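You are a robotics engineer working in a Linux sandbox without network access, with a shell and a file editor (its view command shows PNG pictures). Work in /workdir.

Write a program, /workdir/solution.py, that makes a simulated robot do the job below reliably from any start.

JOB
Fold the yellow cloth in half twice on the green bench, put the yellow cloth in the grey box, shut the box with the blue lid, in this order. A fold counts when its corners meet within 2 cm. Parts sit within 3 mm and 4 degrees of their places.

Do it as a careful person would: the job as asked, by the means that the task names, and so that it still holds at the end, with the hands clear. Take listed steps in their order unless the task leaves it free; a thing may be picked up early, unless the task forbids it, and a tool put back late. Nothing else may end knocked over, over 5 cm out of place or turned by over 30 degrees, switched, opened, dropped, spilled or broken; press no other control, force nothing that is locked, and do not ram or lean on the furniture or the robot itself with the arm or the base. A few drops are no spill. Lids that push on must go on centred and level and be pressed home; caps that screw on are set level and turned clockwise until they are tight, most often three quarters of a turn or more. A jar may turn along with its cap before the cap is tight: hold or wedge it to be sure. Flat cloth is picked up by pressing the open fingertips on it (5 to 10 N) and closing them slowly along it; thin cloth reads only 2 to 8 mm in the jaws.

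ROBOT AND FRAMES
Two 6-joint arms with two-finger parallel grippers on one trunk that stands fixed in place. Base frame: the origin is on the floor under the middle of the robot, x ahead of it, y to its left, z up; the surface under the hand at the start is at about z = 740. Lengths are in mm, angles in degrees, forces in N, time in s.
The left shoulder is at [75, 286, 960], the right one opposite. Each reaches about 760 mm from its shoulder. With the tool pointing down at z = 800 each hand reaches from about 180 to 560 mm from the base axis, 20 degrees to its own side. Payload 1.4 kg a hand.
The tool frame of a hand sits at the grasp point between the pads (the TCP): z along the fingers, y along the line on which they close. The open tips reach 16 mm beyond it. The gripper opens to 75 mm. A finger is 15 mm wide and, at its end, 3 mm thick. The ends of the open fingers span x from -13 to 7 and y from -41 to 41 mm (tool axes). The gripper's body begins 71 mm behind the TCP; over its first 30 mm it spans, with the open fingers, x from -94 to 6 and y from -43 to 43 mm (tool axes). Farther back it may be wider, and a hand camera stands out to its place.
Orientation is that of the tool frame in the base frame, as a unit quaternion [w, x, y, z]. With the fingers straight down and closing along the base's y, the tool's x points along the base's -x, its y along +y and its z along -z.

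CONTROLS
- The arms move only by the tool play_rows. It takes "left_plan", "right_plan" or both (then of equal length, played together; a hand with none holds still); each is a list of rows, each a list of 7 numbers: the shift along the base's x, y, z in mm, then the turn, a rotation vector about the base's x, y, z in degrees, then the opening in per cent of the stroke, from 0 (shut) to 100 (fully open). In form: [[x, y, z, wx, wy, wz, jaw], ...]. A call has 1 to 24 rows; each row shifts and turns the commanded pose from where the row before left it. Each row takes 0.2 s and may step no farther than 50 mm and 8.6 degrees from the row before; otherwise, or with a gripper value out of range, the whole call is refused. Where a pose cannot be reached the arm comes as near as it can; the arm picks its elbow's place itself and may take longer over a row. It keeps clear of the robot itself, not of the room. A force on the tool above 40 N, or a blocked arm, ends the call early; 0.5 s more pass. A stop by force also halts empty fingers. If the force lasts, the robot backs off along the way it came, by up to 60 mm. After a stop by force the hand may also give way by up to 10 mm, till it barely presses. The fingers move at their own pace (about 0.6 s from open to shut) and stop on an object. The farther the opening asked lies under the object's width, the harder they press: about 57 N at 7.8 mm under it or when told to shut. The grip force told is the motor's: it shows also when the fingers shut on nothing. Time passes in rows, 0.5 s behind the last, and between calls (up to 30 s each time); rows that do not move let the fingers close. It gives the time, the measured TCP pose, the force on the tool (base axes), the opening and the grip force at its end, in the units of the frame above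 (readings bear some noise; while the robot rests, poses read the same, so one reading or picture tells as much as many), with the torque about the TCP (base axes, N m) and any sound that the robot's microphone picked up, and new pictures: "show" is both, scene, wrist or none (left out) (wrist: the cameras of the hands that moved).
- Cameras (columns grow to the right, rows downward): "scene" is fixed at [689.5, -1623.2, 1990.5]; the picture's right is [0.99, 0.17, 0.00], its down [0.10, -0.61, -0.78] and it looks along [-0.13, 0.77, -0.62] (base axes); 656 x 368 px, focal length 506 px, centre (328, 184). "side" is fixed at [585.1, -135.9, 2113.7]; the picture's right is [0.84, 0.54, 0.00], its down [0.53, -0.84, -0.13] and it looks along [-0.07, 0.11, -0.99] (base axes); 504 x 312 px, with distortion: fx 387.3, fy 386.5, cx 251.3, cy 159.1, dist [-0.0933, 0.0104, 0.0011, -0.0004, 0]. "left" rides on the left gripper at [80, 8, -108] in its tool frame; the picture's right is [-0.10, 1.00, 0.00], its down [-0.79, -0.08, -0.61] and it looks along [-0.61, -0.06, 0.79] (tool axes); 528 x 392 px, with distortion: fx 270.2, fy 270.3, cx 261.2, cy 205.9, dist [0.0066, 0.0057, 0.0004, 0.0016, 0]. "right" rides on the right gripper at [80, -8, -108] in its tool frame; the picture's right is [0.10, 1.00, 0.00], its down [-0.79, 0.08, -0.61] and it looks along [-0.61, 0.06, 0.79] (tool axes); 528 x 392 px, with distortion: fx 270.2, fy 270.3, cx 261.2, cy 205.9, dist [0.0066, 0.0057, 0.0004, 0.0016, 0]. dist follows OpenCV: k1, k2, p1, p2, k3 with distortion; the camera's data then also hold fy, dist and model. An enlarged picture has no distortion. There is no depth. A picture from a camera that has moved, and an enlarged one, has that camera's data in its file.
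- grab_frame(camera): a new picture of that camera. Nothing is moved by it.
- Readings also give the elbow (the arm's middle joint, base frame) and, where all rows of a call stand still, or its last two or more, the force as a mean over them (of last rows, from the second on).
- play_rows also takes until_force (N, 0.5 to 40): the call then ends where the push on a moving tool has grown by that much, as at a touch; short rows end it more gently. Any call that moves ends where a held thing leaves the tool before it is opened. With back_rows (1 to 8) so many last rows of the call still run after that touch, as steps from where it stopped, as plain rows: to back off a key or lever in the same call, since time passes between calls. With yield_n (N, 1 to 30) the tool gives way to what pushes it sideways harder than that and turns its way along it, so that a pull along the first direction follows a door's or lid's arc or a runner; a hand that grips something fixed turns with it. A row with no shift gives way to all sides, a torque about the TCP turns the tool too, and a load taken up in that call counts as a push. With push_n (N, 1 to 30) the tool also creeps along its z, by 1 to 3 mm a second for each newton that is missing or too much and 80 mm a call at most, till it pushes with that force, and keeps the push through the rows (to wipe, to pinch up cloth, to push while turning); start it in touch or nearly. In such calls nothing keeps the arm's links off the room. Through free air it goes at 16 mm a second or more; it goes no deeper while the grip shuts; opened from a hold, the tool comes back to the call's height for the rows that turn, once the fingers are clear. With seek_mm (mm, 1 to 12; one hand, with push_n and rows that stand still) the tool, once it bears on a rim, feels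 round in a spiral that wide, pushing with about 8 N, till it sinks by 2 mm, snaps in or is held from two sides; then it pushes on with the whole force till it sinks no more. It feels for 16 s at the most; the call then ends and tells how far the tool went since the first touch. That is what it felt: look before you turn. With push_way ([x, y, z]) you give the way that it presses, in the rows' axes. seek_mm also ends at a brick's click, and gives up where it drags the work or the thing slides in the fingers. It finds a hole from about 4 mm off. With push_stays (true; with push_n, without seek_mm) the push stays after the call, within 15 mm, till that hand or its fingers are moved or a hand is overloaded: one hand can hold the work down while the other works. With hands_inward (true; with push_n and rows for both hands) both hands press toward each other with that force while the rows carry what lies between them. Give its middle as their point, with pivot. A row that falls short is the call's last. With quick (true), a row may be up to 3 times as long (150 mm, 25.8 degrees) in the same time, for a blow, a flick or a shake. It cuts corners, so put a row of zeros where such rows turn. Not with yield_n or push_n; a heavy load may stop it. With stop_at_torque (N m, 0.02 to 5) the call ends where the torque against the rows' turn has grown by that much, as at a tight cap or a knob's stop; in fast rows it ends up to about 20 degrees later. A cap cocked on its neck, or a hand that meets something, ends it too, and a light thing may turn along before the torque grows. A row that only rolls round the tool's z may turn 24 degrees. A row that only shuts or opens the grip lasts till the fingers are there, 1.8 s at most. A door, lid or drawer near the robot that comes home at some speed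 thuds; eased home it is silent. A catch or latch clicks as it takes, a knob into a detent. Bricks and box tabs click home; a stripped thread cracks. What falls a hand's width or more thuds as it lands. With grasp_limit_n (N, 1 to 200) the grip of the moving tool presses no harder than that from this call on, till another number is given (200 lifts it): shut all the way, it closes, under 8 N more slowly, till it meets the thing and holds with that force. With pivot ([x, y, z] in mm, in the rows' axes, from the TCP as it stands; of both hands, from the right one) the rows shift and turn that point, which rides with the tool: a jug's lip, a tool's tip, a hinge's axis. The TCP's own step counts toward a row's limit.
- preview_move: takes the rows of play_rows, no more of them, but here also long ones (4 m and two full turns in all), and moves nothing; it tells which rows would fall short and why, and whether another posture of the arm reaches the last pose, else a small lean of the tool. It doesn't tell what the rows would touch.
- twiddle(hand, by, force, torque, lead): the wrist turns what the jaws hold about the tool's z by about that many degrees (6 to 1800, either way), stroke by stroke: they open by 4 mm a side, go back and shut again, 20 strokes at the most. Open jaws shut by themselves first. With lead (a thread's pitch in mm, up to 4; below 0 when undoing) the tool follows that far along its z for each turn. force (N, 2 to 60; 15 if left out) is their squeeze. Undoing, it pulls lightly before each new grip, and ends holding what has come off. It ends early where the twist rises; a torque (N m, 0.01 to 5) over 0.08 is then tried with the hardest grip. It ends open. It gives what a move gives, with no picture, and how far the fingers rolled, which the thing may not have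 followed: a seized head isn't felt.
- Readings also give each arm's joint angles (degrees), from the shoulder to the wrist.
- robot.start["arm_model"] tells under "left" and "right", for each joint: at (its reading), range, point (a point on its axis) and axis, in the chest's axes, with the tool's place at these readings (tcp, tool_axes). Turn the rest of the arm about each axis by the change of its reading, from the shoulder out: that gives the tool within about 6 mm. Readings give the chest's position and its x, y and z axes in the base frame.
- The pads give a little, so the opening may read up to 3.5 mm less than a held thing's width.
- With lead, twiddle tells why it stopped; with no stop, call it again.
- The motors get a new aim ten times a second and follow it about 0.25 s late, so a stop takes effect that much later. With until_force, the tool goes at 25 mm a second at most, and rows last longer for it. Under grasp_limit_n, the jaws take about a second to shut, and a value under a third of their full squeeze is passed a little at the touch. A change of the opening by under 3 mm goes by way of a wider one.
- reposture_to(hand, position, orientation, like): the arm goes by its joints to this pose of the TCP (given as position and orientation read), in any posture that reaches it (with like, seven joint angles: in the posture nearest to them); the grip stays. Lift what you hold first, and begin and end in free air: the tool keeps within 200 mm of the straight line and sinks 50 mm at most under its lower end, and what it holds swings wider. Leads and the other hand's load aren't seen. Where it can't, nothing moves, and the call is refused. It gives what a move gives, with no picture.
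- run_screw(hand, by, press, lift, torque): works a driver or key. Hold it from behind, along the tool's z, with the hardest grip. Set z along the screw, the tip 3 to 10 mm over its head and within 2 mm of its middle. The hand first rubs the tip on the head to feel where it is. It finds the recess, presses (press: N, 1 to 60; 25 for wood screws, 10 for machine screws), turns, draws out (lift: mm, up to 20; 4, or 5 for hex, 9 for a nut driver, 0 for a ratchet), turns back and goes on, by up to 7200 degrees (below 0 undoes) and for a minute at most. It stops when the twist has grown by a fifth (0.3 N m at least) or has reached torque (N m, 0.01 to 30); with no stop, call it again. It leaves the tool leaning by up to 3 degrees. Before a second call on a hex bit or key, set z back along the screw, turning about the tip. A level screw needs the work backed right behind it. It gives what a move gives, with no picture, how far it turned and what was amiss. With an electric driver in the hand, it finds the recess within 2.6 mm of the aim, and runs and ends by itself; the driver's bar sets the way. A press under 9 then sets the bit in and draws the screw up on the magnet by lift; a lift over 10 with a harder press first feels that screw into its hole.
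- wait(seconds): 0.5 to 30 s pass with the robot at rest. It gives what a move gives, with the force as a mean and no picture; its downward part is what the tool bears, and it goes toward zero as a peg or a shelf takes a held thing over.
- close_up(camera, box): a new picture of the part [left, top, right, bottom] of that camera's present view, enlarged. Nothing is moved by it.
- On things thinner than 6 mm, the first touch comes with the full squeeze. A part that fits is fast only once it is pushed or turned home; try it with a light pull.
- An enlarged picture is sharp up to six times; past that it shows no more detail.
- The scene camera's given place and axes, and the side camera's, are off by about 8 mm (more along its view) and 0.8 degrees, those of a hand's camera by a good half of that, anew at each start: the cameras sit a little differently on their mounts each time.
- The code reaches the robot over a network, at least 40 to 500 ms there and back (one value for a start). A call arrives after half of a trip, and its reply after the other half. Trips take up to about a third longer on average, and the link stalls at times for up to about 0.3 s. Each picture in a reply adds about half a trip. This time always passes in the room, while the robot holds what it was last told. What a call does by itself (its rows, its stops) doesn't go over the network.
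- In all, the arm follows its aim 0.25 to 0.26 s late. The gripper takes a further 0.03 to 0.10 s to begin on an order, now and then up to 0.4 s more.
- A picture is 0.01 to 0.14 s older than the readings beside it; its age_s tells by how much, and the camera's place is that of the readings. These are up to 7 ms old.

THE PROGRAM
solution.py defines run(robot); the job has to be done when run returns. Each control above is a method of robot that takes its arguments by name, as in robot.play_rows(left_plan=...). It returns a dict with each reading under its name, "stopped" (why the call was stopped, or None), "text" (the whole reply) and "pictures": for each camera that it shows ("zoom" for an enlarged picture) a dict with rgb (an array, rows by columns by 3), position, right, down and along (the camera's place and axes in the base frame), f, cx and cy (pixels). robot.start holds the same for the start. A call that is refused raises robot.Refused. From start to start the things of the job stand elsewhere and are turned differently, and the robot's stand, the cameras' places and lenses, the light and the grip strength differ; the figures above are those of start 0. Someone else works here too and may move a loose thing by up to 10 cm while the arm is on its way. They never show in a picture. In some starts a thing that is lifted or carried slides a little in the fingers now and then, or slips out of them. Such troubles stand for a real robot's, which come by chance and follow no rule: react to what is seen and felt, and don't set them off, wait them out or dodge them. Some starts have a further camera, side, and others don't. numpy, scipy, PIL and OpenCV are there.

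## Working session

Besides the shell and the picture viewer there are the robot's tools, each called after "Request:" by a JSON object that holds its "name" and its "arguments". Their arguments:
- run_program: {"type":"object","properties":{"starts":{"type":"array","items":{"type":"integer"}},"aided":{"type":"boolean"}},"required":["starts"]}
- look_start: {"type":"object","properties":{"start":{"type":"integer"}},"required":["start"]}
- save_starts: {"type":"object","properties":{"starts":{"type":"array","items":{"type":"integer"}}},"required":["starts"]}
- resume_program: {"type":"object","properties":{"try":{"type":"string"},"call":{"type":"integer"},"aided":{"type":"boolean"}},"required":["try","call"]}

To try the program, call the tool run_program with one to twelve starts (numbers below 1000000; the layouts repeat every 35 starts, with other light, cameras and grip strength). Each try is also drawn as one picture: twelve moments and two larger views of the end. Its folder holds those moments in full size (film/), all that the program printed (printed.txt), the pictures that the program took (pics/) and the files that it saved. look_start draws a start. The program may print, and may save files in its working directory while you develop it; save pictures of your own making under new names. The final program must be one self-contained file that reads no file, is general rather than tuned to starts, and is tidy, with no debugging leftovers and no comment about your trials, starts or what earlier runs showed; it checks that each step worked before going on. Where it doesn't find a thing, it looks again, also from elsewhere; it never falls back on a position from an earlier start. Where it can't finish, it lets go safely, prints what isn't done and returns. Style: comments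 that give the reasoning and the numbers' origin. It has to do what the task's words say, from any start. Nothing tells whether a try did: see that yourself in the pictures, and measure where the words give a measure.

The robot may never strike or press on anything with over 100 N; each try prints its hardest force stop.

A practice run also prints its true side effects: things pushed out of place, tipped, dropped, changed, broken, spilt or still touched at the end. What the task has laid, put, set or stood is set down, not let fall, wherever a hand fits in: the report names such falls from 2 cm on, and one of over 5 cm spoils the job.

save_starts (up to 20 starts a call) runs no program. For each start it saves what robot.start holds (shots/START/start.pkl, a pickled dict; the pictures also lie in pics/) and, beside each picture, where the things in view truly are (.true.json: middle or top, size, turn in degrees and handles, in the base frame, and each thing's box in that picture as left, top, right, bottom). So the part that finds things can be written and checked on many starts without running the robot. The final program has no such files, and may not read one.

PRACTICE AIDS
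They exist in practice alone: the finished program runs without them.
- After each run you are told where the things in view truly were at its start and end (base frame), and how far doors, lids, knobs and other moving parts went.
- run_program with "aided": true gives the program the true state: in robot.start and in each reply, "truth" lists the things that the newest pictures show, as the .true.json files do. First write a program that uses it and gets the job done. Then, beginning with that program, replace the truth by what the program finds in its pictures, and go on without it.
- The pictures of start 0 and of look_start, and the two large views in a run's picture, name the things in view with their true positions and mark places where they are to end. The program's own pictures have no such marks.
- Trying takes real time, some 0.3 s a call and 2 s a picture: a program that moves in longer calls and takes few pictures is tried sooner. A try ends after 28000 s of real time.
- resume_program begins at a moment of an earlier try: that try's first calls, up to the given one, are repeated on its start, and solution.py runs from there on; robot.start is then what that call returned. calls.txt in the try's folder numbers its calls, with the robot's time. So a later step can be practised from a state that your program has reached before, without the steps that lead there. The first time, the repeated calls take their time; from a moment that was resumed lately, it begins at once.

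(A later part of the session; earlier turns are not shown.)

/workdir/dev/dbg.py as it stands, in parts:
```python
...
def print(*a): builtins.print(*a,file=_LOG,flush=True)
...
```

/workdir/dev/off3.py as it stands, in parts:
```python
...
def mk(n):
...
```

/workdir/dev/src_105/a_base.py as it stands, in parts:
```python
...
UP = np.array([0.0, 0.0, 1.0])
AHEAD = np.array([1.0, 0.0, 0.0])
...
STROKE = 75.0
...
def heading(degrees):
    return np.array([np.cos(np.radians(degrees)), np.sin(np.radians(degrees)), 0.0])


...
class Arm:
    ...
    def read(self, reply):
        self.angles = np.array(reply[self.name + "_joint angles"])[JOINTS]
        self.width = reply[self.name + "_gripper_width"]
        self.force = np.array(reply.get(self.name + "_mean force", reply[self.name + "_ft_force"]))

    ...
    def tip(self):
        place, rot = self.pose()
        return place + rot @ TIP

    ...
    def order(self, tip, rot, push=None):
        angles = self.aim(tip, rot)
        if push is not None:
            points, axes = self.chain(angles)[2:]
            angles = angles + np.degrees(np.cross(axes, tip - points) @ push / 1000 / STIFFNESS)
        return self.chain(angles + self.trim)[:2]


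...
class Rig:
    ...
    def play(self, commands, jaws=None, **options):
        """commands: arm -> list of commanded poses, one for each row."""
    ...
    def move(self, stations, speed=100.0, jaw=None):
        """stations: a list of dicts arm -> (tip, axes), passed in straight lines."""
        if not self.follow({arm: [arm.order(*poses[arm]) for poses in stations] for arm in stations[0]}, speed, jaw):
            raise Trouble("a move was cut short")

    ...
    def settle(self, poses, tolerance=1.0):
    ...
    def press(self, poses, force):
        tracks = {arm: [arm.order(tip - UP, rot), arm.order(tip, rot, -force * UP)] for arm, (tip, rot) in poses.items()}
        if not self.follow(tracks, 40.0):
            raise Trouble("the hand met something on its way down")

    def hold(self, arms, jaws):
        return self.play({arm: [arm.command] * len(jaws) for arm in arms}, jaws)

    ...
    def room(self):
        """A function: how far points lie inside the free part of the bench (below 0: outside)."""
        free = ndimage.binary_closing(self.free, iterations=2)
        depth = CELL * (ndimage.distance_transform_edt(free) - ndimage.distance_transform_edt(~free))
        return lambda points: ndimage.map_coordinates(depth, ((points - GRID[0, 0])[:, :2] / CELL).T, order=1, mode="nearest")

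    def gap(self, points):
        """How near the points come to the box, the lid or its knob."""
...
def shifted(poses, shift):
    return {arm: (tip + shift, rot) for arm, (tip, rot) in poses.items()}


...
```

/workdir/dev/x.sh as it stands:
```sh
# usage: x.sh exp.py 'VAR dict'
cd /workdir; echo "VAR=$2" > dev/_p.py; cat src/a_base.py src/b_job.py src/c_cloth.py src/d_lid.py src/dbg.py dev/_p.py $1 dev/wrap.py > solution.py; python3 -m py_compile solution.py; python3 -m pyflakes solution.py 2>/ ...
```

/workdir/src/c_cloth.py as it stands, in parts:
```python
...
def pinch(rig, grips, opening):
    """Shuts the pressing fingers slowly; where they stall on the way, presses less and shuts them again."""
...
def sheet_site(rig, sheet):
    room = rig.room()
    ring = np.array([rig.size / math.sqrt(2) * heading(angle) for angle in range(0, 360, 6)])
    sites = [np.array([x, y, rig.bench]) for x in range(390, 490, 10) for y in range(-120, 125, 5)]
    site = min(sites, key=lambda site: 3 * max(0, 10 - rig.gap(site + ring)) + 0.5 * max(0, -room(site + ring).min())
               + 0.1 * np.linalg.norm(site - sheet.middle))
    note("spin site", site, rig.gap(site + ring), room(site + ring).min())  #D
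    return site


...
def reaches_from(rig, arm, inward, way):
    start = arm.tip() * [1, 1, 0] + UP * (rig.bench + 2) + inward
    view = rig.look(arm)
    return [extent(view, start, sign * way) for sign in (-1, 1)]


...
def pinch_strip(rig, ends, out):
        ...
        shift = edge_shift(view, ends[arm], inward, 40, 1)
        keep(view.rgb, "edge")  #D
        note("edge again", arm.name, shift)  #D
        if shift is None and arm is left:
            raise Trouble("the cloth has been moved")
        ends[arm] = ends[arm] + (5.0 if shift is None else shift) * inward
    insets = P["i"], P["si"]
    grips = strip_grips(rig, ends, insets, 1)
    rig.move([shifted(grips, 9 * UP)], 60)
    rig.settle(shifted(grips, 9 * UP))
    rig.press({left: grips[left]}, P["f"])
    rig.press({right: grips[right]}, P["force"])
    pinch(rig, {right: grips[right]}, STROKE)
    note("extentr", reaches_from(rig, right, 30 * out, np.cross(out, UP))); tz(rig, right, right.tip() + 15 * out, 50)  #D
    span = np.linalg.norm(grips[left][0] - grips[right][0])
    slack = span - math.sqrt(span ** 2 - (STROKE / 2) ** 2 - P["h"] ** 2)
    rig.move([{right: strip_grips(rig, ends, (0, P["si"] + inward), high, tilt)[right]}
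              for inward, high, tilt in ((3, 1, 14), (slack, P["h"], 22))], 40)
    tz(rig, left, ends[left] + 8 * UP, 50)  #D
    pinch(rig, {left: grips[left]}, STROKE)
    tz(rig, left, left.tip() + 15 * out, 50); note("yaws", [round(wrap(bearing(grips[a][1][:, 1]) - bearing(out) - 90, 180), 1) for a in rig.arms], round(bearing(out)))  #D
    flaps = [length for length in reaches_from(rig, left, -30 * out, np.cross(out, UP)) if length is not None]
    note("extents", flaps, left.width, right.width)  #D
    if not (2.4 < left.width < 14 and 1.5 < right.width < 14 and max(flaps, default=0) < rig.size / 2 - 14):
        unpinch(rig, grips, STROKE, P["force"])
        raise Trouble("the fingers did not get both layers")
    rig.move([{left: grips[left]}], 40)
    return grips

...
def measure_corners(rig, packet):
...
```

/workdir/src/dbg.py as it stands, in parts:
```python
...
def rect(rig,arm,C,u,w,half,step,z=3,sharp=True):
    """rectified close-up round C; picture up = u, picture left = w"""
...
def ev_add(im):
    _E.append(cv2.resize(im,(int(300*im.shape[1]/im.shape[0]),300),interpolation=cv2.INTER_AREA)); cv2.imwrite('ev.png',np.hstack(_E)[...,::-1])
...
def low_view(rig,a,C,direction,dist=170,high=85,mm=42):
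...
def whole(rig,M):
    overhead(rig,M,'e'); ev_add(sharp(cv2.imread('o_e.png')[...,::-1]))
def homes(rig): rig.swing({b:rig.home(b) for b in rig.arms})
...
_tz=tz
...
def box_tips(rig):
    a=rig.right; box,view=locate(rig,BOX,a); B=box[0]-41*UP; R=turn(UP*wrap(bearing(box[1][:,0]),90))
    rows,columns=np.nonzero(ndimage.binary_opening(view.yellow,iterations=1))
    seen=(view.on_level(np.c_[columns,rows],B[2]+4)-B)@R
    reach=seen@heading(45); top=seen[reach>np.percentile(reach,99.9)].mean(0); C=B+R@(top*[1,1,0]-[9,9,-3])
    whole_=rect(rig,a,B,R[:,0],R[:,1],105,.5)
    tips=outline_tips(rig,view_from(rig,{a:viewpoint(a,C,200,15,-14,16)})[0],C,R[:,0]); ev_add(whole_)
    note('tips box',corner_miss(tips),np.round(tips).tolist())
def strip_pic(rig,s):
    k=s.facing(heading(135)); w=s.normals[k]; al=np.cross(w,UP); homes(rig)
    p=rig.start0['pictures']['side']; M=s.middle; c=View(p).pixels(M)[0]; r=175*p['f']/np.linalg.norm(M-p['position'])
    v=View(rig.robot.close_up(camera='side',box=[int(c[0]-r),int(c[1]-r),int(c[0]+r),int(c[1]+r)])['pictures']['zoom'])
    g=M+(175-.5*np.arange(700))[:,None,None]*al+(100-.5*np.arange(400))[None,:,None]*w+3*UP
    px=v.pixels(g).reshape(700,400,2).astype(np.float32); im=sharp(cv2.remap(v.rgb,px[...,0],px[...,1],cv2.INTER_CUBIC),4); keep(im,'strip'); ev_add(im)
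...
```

View /workdir/dev/m.png

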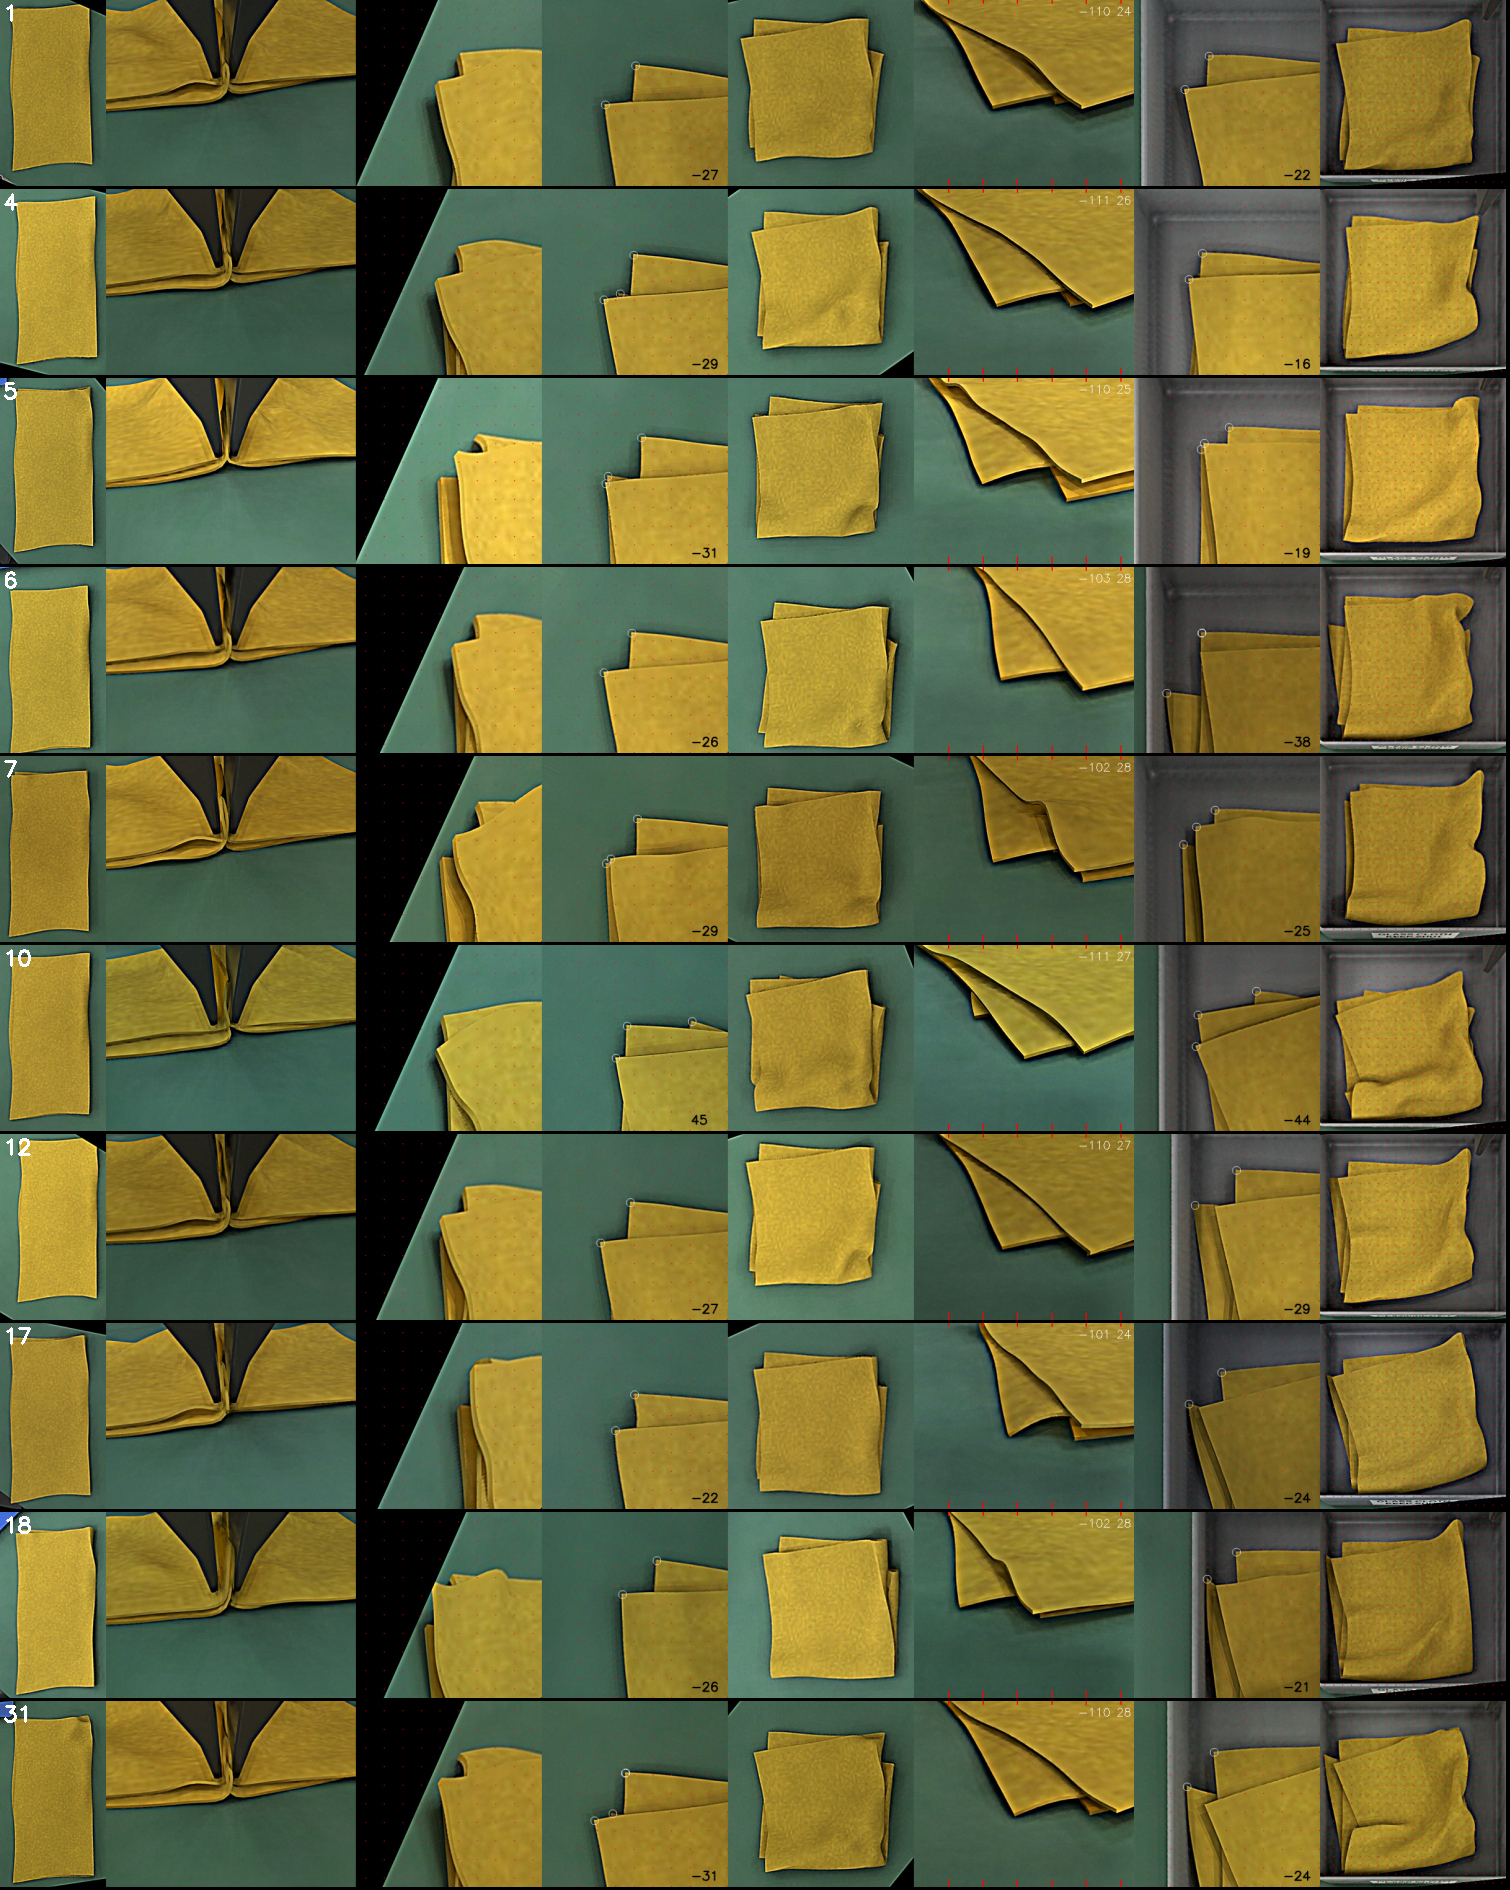

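```bash
cd /workdir && python3 - <<'E'
import cv2,numpy as np,glob
rows=[]
for run,ns in (('108',(1,4,5,6,12,17)),('107',(1,2,4,5,10,12))):
    cols=[]
    for n in ns:
        im=cv2.imread(glob.glob(f'runs/{run}_start{n}/z*_strip.png')[0]); 
        a=np.vstack([im[15:115,10:140],im[300:400,10:140],im[590:690,10:140]]); a=cv2.resize(a,None,fx=2.2,fy=2.2,interpolation=cv2.INTER_CUBIC); cv2.putText(a,f'{run} {n}',(3,20),0,.7,(255,255,255),2); cols.append(a)
    rows.append(np.hstack(cols))
cv2.imwrite('dev/m.png',np.vstack(rows))
E
for n in 26 27; do grep -E "STOPPED|spin|dragged" runs/108_start$n/log.txt | cut -c1-400; done
```

```text
spin site [400.  -95.  740.5] 9.12 -95.42
STOPPED 40.7 ["right hand short: row 1 (row 1: the arm would meet the robot's body; short by 4.0 mm and 1.0 degrees)"] [19.9, 19.9]
dragged l 40.7 [336.2 -19.6 744.5] err [ 63.9 -43.2   3.1] [-20.3 -23.1  23.2] F [ 0.6 -0.1  5.2] w 19.9
dragged r 40.7 [ 327.5 -241.1  744.2] err [ 64.  -41.1   2.8] [  8.9 -29.  -17.6] F [-1.1 -0.5  9.2] w 19.9
STOPPED 41.8 ["right hand short: row 1 (row 1: the arm would meet the robot's body; short by 6.0 mm and 3.0 degrees)"] [19.9, 19.9]
spin site [420.   50.  739.6] 13.21 -129.46
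STOPPED 35.1 ["left hand short: row 13 (row 13: the arm would meet the robot's body; short by 8.0 mm and 0.0 degrees)"] [19.7, 20.5]
dragged l 35.1 [348.2 142.5 742.4] err [73.6 -4.3  1.8] [-16.8 -25.5   5.7] F [3.6 0.2 7.2] w 19.7
dragged r 35.1 [366.8 -75.1 743.2] err [65.   0.6  2.6] [ 10.7 -11.2   0.4] F [4.9 2.1 6. ] w 20.5
STOPPED 36.0 ["left hand short: row 1 (row 1: the arm would meet the robot's body; short by 5.0 mm and 2.0 degrees)"] [19.7, 20.4]
```

View /workdir/dev/m.png

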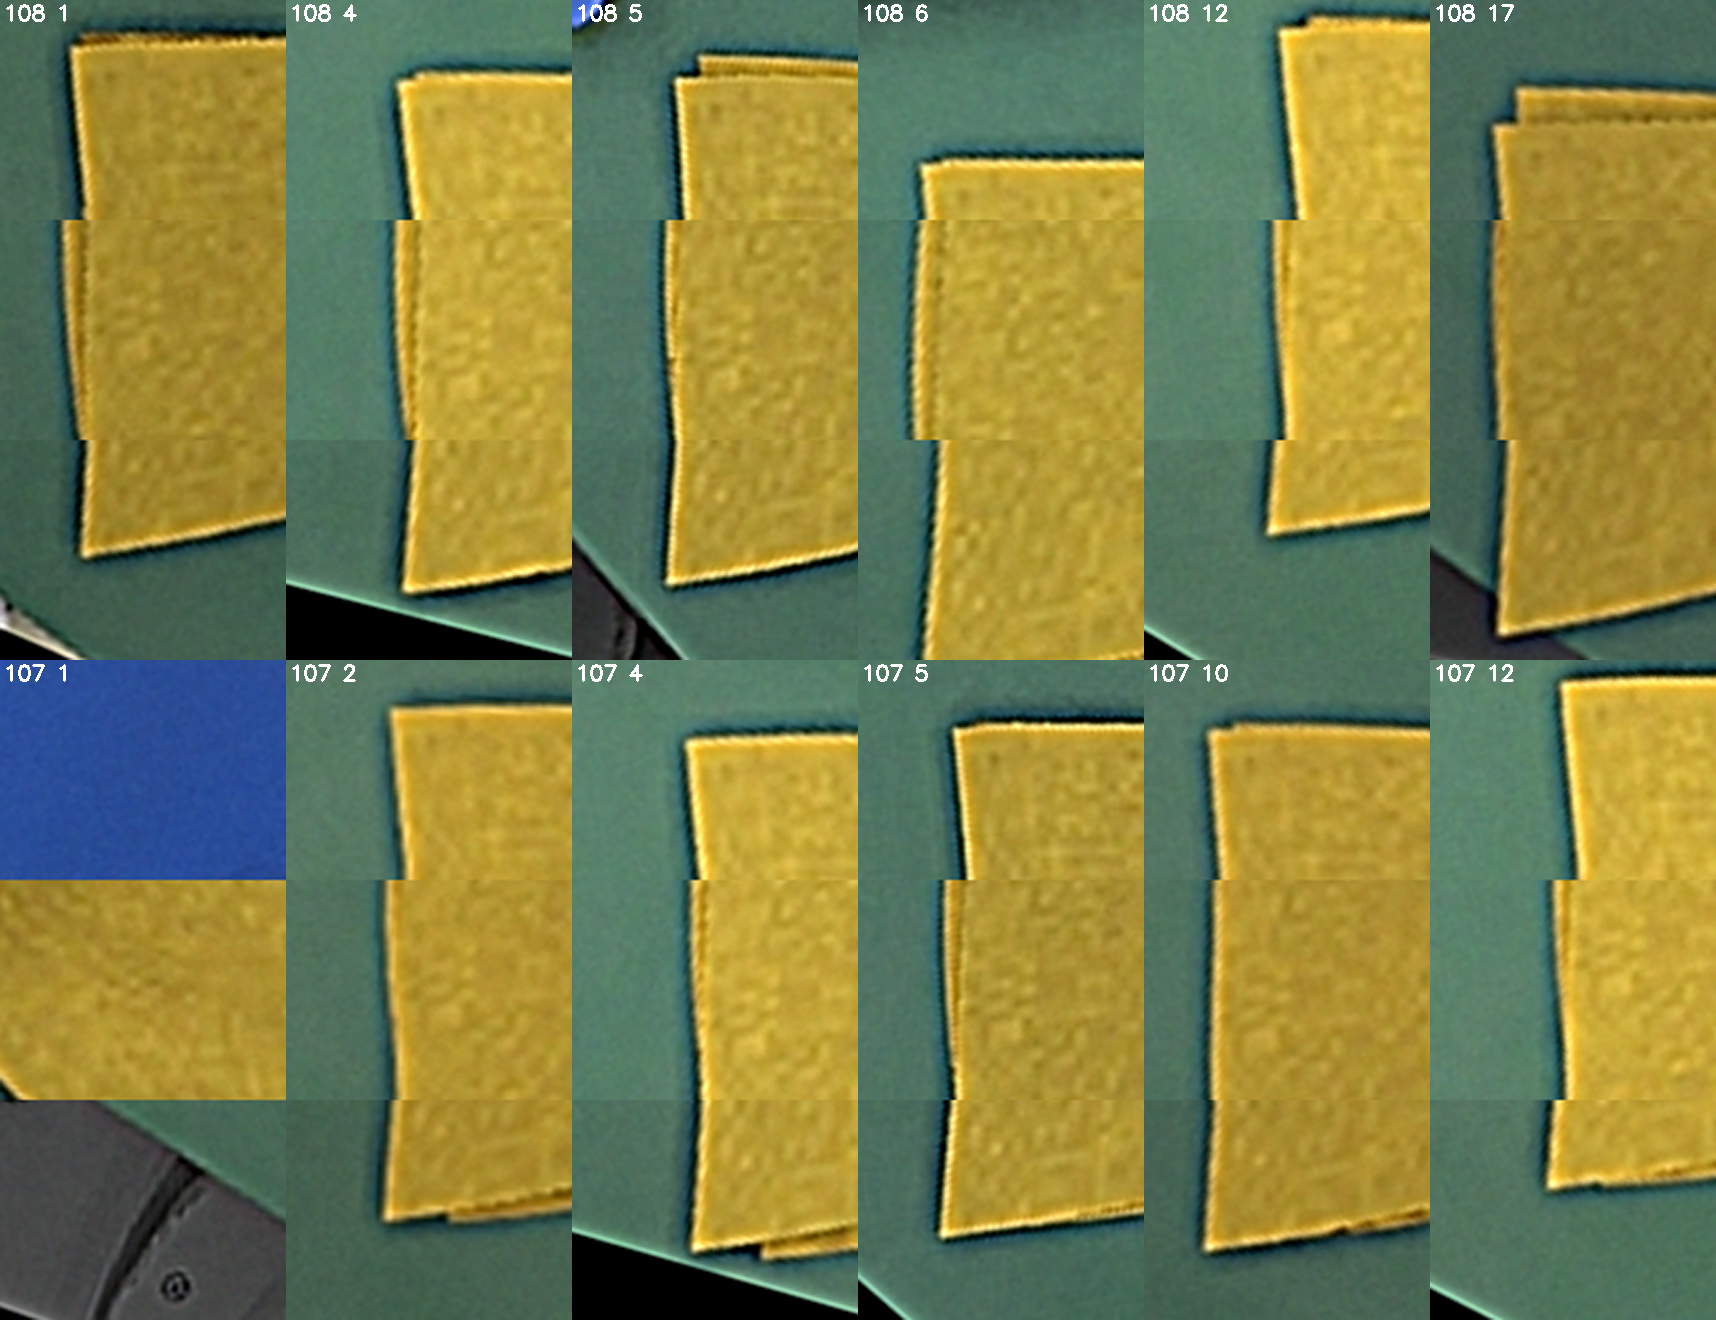

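```bash
cd /workdir && python3 - <<'E'
import cv2,numpy as np,glob
rows=[]
for n in (1,5,10,18):
    im=cv2.imread(f'runs/108_start{n}/ev.png'); o=cv2.imread(f'runs/108_start{n}/o_e.png'); o=np.clip(o*4.-3.*cv2.GaussianBlur(o,(0,0),3),0,255).astype(np.uint8)
    r=lambda a:cv2.resize(a,None,fx=440/300,fy=440/300,interpolation=cv2.INTER_CUBIC)
    rows.append(np.hstack([r(im[:,660:872]),r(im[:,940:1172]),o,r(im[:,1474:1826])]))
cv2.imwrite('dev/m.png',np.vstack(rows))
E
```

```text
(no output)
```

View /workdir/dev/m.png

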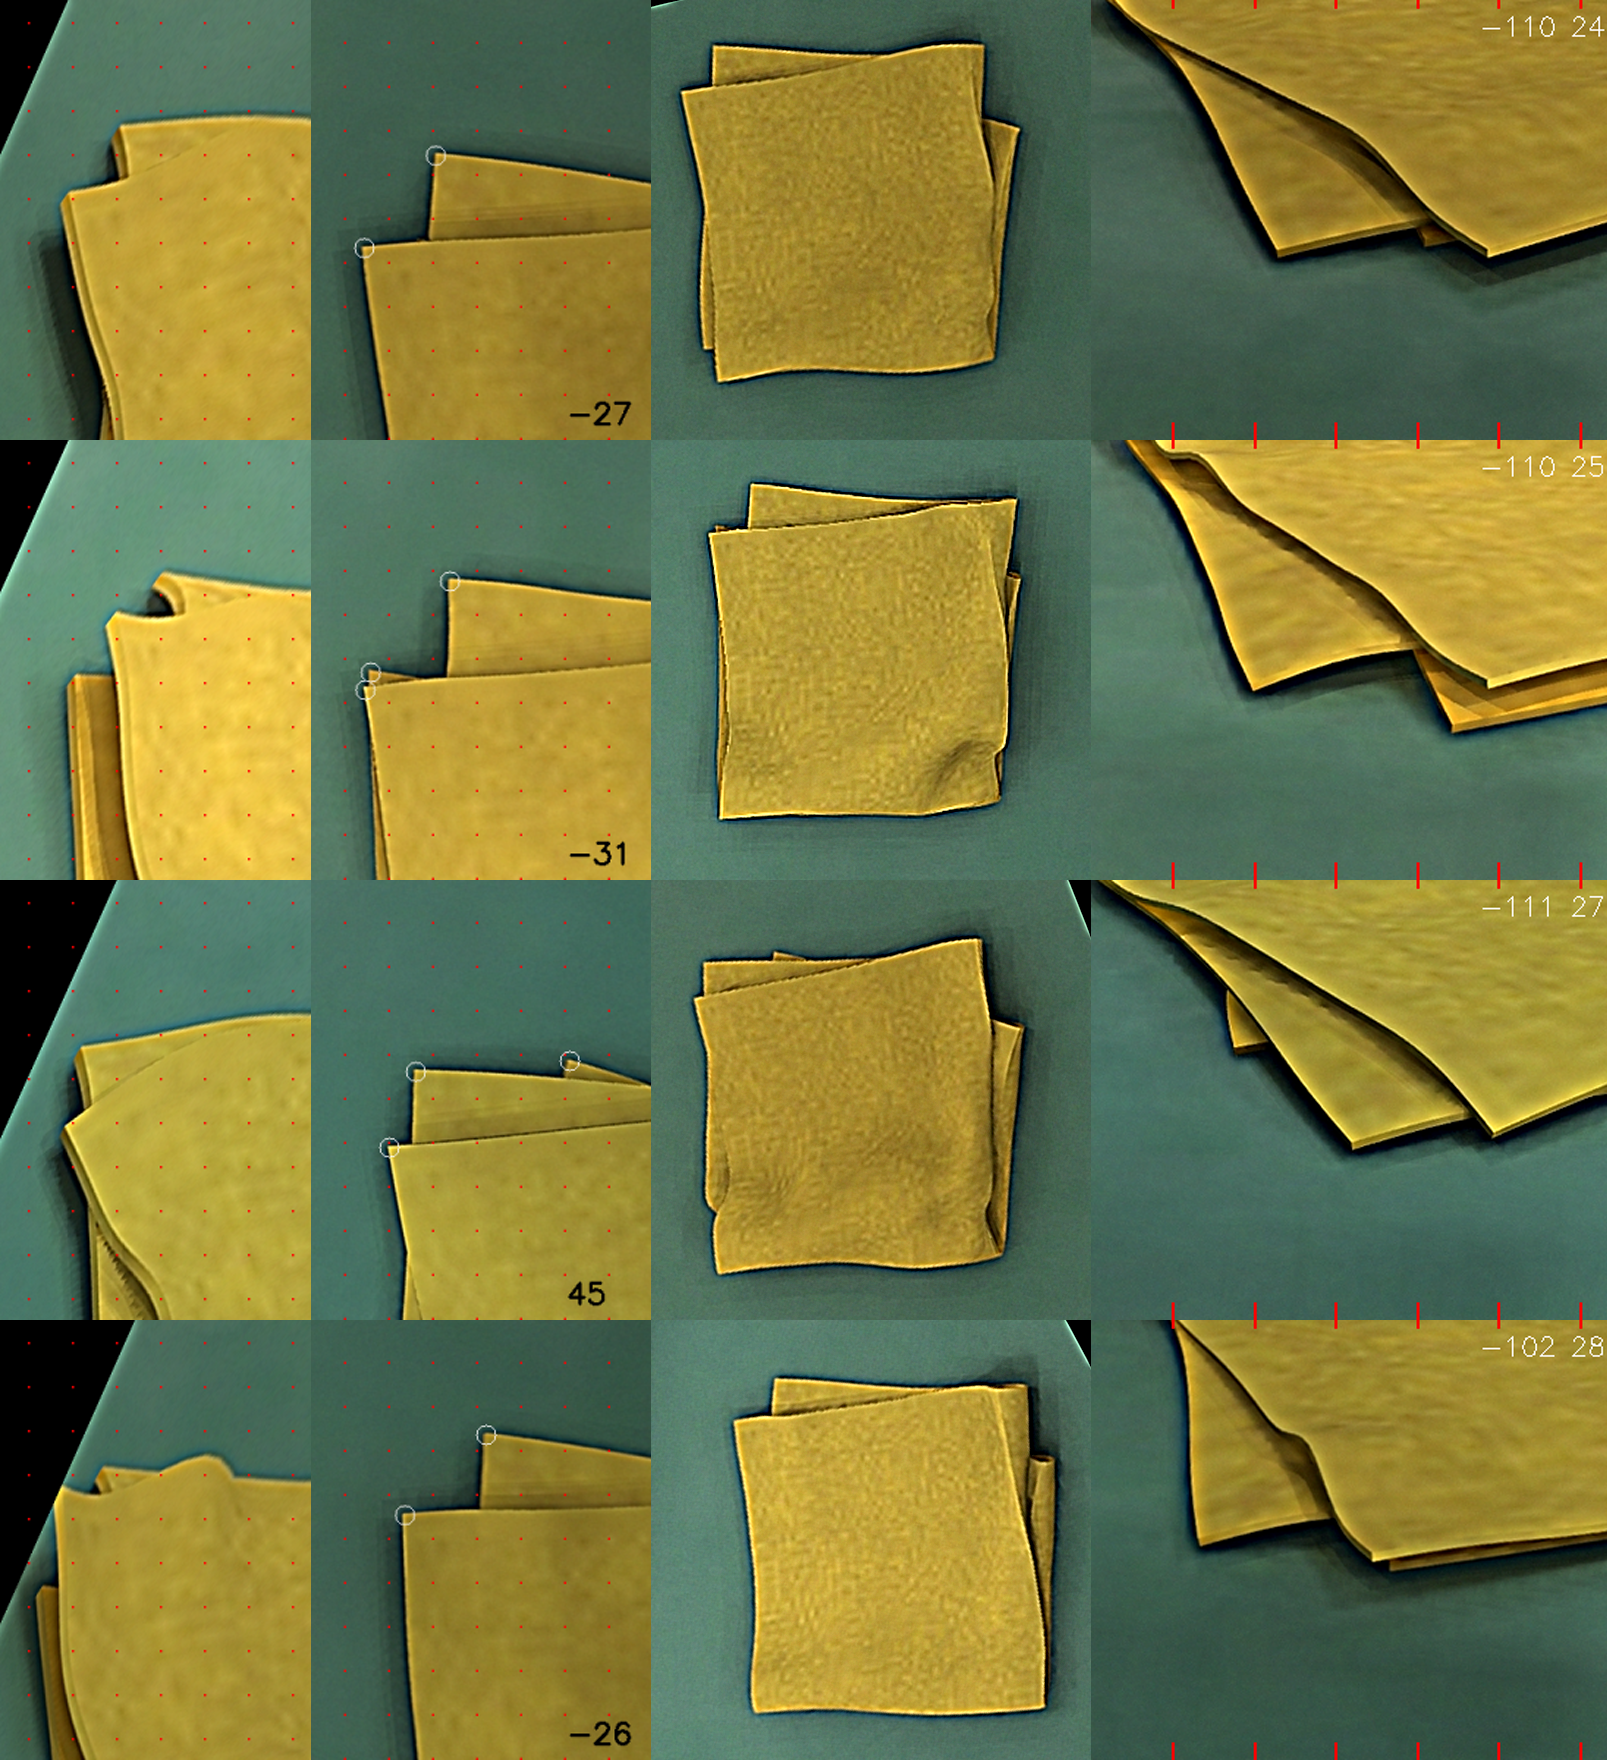

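```bash
cd /workdir && for r in $(ls runs | cut -c1-3 | sort -u); do k=$(cat runs/${r}_*/log.txt 2>/dev/null | grep '^VAR' | grep -oE "'[a-z0-9A-Z_]+': (\([^)]*\)|[^,}]*)" | sort -u | tr -d "' " | awk -F: '{a[$1]=a[$1] "/" $2} END{for(k in a) printf "%s%s ",k,a[k]}'); [ -n "$k" ] && echo "$r $k" | cut -c1-210; done
```

```text
024 lean/10/12/7.0 sweep/0/1.0 bite/20/25/35.0/45 opening/32/40/50.0/60 force/6.0 
027 lean/2.5/6 back/-10 bite/22/35 opening/38/50 iron/20 force/16/8 
028 lean/6 back/-10 bite/22/35 opening/38/50 iron/20 force/16 
029 side/4 lean/4 gain/0.3 bite/28 opening/45 force/8 
030 side/4 lean/4 gain/0.3 bite/28 opening/45 force/8 
031 push/0 down/0 oi/4/8 opening/30/45 
032 width/141/147/152 
033 up/(50,28,60) bite/32 opening/40 
041 up/(50,65) bite/17/24 opening/26/32 
043 up/(50,26,60) bite/22 opening/30 
044 extra/15 opening/40 
047 opening/40 
049 drag1/15/30 deep/24/26 off/4/6 diag/25 
050 diag/25 opening/38 
051 final/25/30 spine/2 diag/-20 slide/0/11/15 
052 slope/14/20 lean/14/3 final/30 wide/42/62 sweep/0.5 diag/-25/-40/0 
053 final/0 spine/1 
055 bias/10/15 depth/38 gtilt/22/25/8 blift/0/110/200/60 
057 reopen/54 relow/5 
059 repress/5 slope/16 regrips/((6,54)/((9,42) diag/15/35/60 
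060 wiggle/0 reshift/-5/0/5 htilt/0/15 
061 cross/80 hang/170 out/220 entry/-45 
062 rx/28/38/55 ry/24 rforce/1.5/5 
063 rx/28/38/55/75 ry/24 rforce/1.5/5 
064 wiggle/60 steps/(10,10)/(16,) slide/1 
066 reopen/40 reshift/-8 
067 push/0/6/9 down/0 lean1/-15/0 
069 slope1/-20 sa/20 sb/20 toe1/24/30 twist1/8 
072 dl/16/22/28 mode/z 
073 dl/20/27/34 tl/15/38 pin/0/1 
075 sw/15/9 swf/2/5 oi/4 
076 o_r/56/75 s/12 
078 h/35 o_l/66 diag/0 
079 h/40 slope/-8 o_l/45 
081 i/15 skew/4.5/8 ptoes/(10,10) si/10/9 
082 skew/0/2 along/0 
083 skew/0/4.5 
084 m/-1 diag/55 
085 m/-1/1 
086 ex/12/16/8 i/5/6/8 
087 axis/35/45 gd/32/34/40/42 
088 roll/2 axis/10/25/35 bias/0.8/1 extra/0/9 least/22 
089 side/5 troll/3 tforce/6 shove/28 w0/46/64 
090 i/16/23/30 near/34 
092 y/-30/-60/0/30 
094 i/13/8 
096 ex/0/12/15/8 single/1 a/12/25/30/45/60 pt/(36,24) ct/31 b/45/55/60/85/90 si/26 g/45/60/80 
097 slope1/0 offs/(-19,-1)/(0.5,-20) sa/0 sb/0 toes/(0,0) 
098 slope1/0 offs/(-11,-12.5)/(-7,-17)/(-9,-10.5) sa/0 sb/0 toes/(0,0) open1/44/55 
099 offs/(-3.5,-8)/(-6,-10.5)/(-8,-9) depth/22/30/38 open1/60 
100 inset/100/80 over/28/32 nudge/1 sf/2/5 w0/38/56 
101 edge/C ta/18/5 comb/0 shove/30/34 pw/64 w0/40 tway/0/25 
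102 share/0.35/0.62/0.68 rdrag/0/70 pw/40/64/75 sym/1 
103 pw2/35/45 draws/(0,0,-5)/(0,4,0)/(12,-12,0)/(4,-6,-5)/(4,0,-5)/(4,0,0)/(6,0,0)/(8,-6,0)/(8,0,-5)/(8,0,0) pw/35/45 
104 pw2/45/55 d1/-4/0/3 d2/-12/-16/-8 pw/45/62 
105 i/14/16 offs/(-2,-1)/(-4,-1)/(-4,-4)/(-7,0) drag1/8 al/(4,10)/(6,6) 
106 slope1/0/15 offs/(0,0) sa/-20/0 sb/-10/0 toes/(0,0)/(16,-32) probe/False/True spin/-90/90 
107 i/20 spin/-90 al/(-6,-1)/(-6,-13)/(-6,-7)/(6,0)/(6,7) si/13/2/7 
108 slope1/15 sa/-20 sb/-10 al/(-3,-13)/(-5,-8)/(-6,-13) 
```

```bash
cd /workdir && grep -H "spin site" runs/108*/log.txt | cut -c6-; python3 - <<'E'
s=open('src/c_cloth.py').read()
s=s.replace('''    sites = [np.array([x, y, rig.bench]) for x in range(390, 490, 10) for y in range(-120, 125, 5)]
    site = min(sites, key=lambda site: 3 * max(0, 10 - rig.gap(site + ring)) + 0.5 * max(0, -room(site + ring).min())
               + 0.1 * np.linalg.norm(site - sheet.middle))
    note("spin site", site, rig.gap(site + ring), room(site + ring).min())  #D
''','''    sites = [np.array([x, y, rig.bench]) for x in range(390, 490, 10) for y in range(-120, 125, 5)
             if x >= min(460, sheet.middle[0] - 50)]
    site = min(sites, key=lambda site: 2 * max(0, radius + 5 - rig.gap(site[None])) + 0.5 * max(0, -room(site + ring).min())
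               + 0.1 * np.linalg.norm(site - sheet.middle))
    note("spin site", site, rig.gap(site[None]) - radius, room(site + ring).min())  #D
''').replace('''    room = rig.room()
    ring = np.array([rig.size / math.sqrt(2) * heading''','''    room, radius = rig.room(), rig.size / math.sqrt(2)
    ring = np.array([radius * heading''')
s=s.replace('''    rig.move([shifted(grips, 9 * UP)], 60)
    rig.settle(shifted(grips, 9 * UP))
    rig.press({left: grips[left]}, P["f"])
''','''    far = np.cross(out, UP)
    first = {**grips, left: (grips[left][0] - P["drift"] * far * P["pre"], grips[left][1])}
    rig.move([shifted(first, 9 * UP)], 60)
    if P["ol"] < STROKE:
        rig.hold([left], [P["ol"]] * 2)
    rig.settle(shifted(first, 9 * UP))
    rig.press({left: first[left]}, P["f"])
''')
s=s.replace('''    pinch(rig, {left: grips[left]}, STROKE)
''','''    if P["drift"]:
        shares = list(np.linspace(0, 1, 14)[1:]) + [1, 1]
        rig.play({left: [left.order(first[left][0] + t * P["drift"] * far, first[left][1], -P["f"] * UP + 2 * far) for t in shares]}, [P["ol"] * (1 - t) for t in shares])
        note("drifted", (left.tip() - first[left][0]) @ far)
        left.trim = np.zeros(6)
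    else:
        trim = left.trim
        pinch(rig, {left: grips[left]}, P["ol"])
    if P["reopen"]:
        note("extentq", reaches_from(rig, left, -30 * out, np.cross(out, UP)), left.width)
        width, lift = P["reopen"]
        left.trim = trim
        rig.hold([left], list(np.linspace(0, width, 7)[1:]) + [width])
        rig.move([shifted({left: grips[left]}, lift * UP)], 40)
        note("lifted", left.tip()[2] - rig.bench)
        pinch(rig, shifted({left: grips[left]}, lift * UP), width)
''')
open('src/c_cloth.py','w').write(s)
open('src/dbg.py','a').write("D.update(al=(-4,3),ol=75,drift=0,pre=0,reopen=None)\n")
E
cat > dev/off5.py <<'E'
exec(open('/workdir/dev/off3.py').read().split("if __name__")[0])
note=lambda *a:print(n,m[:2],*[np.round(x) for x in a[1:]])
for n in range(35):
    rig,t=mk(n); m=np.array(t['yellow cloth']['centre'])
    class S: middle=m
    sheet_site(rig,S)
E
python3 dev/off5.py | paste - - 
cat > dev/e.py <<'E'
def let_go(rig): raise Done
def tz(rig,arm,C,mm):
    if arm.width<30 and arm is rig.left: _tz(rig,arm,C,mm)
def stage(rig,n,s):
    if n==1: strip_pic(rig,s)
    if n==3: ev_add(rect(rig,rig.left,s+[70,70,0],AHEAD,heading(90),50,.25))
    if n==2:
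        m=measure_corners(rig,s); homes(rig); whole(rig,s.middle)
        C=max(s.corners,key=lambda p:p@[1,1,0]); low_view(rig,rig.left,C,-110,150,75,32); raise Done
    if n==4: box_tips(rig); raise Done
E
bash dev/x.sh dev/e.py "{0:dict(ol=45),26:dict(ol=45),2:dict(ol=56),27:dict(ol=56),3:dict(reopen=(34,8)),8:dict(reopen=(34,8)),9:dict(reopen=(46,10)),28:dict(reopen=(46,10)),11:dict(drift=10),19:dict(drift=10),13:dict(i=8),16:dict(i=8,ol=56)}"
```

```text
108_start1/log.txt:spin site [480. -65. 739.] -9.0 -3.38
108_start10/log.txt:spin site [400.  -35.  739.7] 14.17 7.9
108_start12/log.txt:spin site [450.   10.  740.7] 11.74 7.74
108_start17/log.txt:spin site [480.  -45.  740.2] 11.93 -66.41
108_start18/log.txt:spin site [480.  -60.  737.7] -9.0 -26.93
108_start18/log.txt:spin site [480.  -60.  737.7] -9.0 -27.87
108_start26/log.txt:spin site [400.  -95.  740.5] 9.12 -95.42
108_start27/log.txt:spin site [420.   50.  739.6] 13.21 -129.46
108_start31/log.txt:spin site [430.  -10.  738.7] -9.0 -17.39
108_start4/log.txt:spin site [400.   10.  740.1] 12.2 10.2
108_start5/log.txt:spin site [480.  -10.  740.2] -9.0 -14.26
108_start6/log.txt:spin site [480.  -95.  741.8] 10.54 -18.46
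108_start6/log.txt:spin site [480.  -95.  741.8] 10.54 -18.46
108_start7/log.txt:spin site [480.  -55.  739.5] -9.0 -25.31
0 [379. -26.] [400.  -5. 740.] -2.0 -6.0	1 [479. -72.] [480. -65. 740.] -9.0 -11.0
2 [447. -26.] [450. -25. 740.] 18.0 20.0	3 [392.  21.] [410.   0. 740.] 4.0 6.0
4 [375.   2.] [410.   0. 740.] 6.0 6.0	5 [485. -31.] [480. -25. 740.] -19.0 -26.0
6 [ 558. -131.] [ 480. -100.  740.] 6.0 -26.0	7 [515. -38.] [480. -70. 740.] -16.0 -26.0
8 [514. -42.] [480. -40. 740.] 16.0 -26.0	9 [396. -46.] [480. -15. 740.] -11.0 -13.0
10 [380. -56.] [410. -50. 740.] 6.0 8.0	11 [448. -67.] [450. -65. 740.] 41.0 41.0
12 [458. -19.] [460.   0. 740.] 6.0 6.0	13 [426. -17.] [460.  -5. 740.] 1.0 -3.0
14 [416. -40.] [420. -40. 740.] 16.0 18.0	15 [434. -15.] [450. -10. 740.] -4.0 -8.0
16 [ 424. -136.] [ 420. -100.  740.] 6.0 6.0	17 [499. -89.] [480. -50. 740.] 6.0 -78.0
18 [547. -85.] [480. -75. 740.] -19.0 -26.0	19 [464. -10.] [480. -10. 740.] 39.0 -26.0
20 [449.  33.] [450.  35. 740.] 32.0 33.0	21 [493. -42.] [450. -10. 740.] -5.0 -8.0
22 [412. -37.] [480. -60. 740.] -7.0 -6.0	23 [369. -37.] [410. -35. 740.] 21.0 8.0
24 [454. -19.] [450.   0. 740.] 6.0 -8.0	25 [417. -14.] [460.   0. 740.] 6.0 6.0
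26 [ 469. -140.] [ 480. -115.  740.] -9.0 -26.0	27 [583.  47.] [460.  45. 740.] 0.0 -98.0
28 [524.  39.] [480.  45. 740.] 1.0 -78.0	29 [447. -70.] [450. -50. 740.] 6.0 8.0
30 [489. -28.] [480. -10. 740.] -4.0 -8.0	31 [427. -10.] [430. -25. 740.] -21.0 -28.0
32 [478. -69.] [480. -70. 740.] 21.0 26.0	33 [400.  29.] [460.  30. 740.] 36.0 6.0
34 [455. -25.] [480. -55. 740.] 1.0 -26.0	
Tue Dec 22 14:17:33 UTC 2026
```

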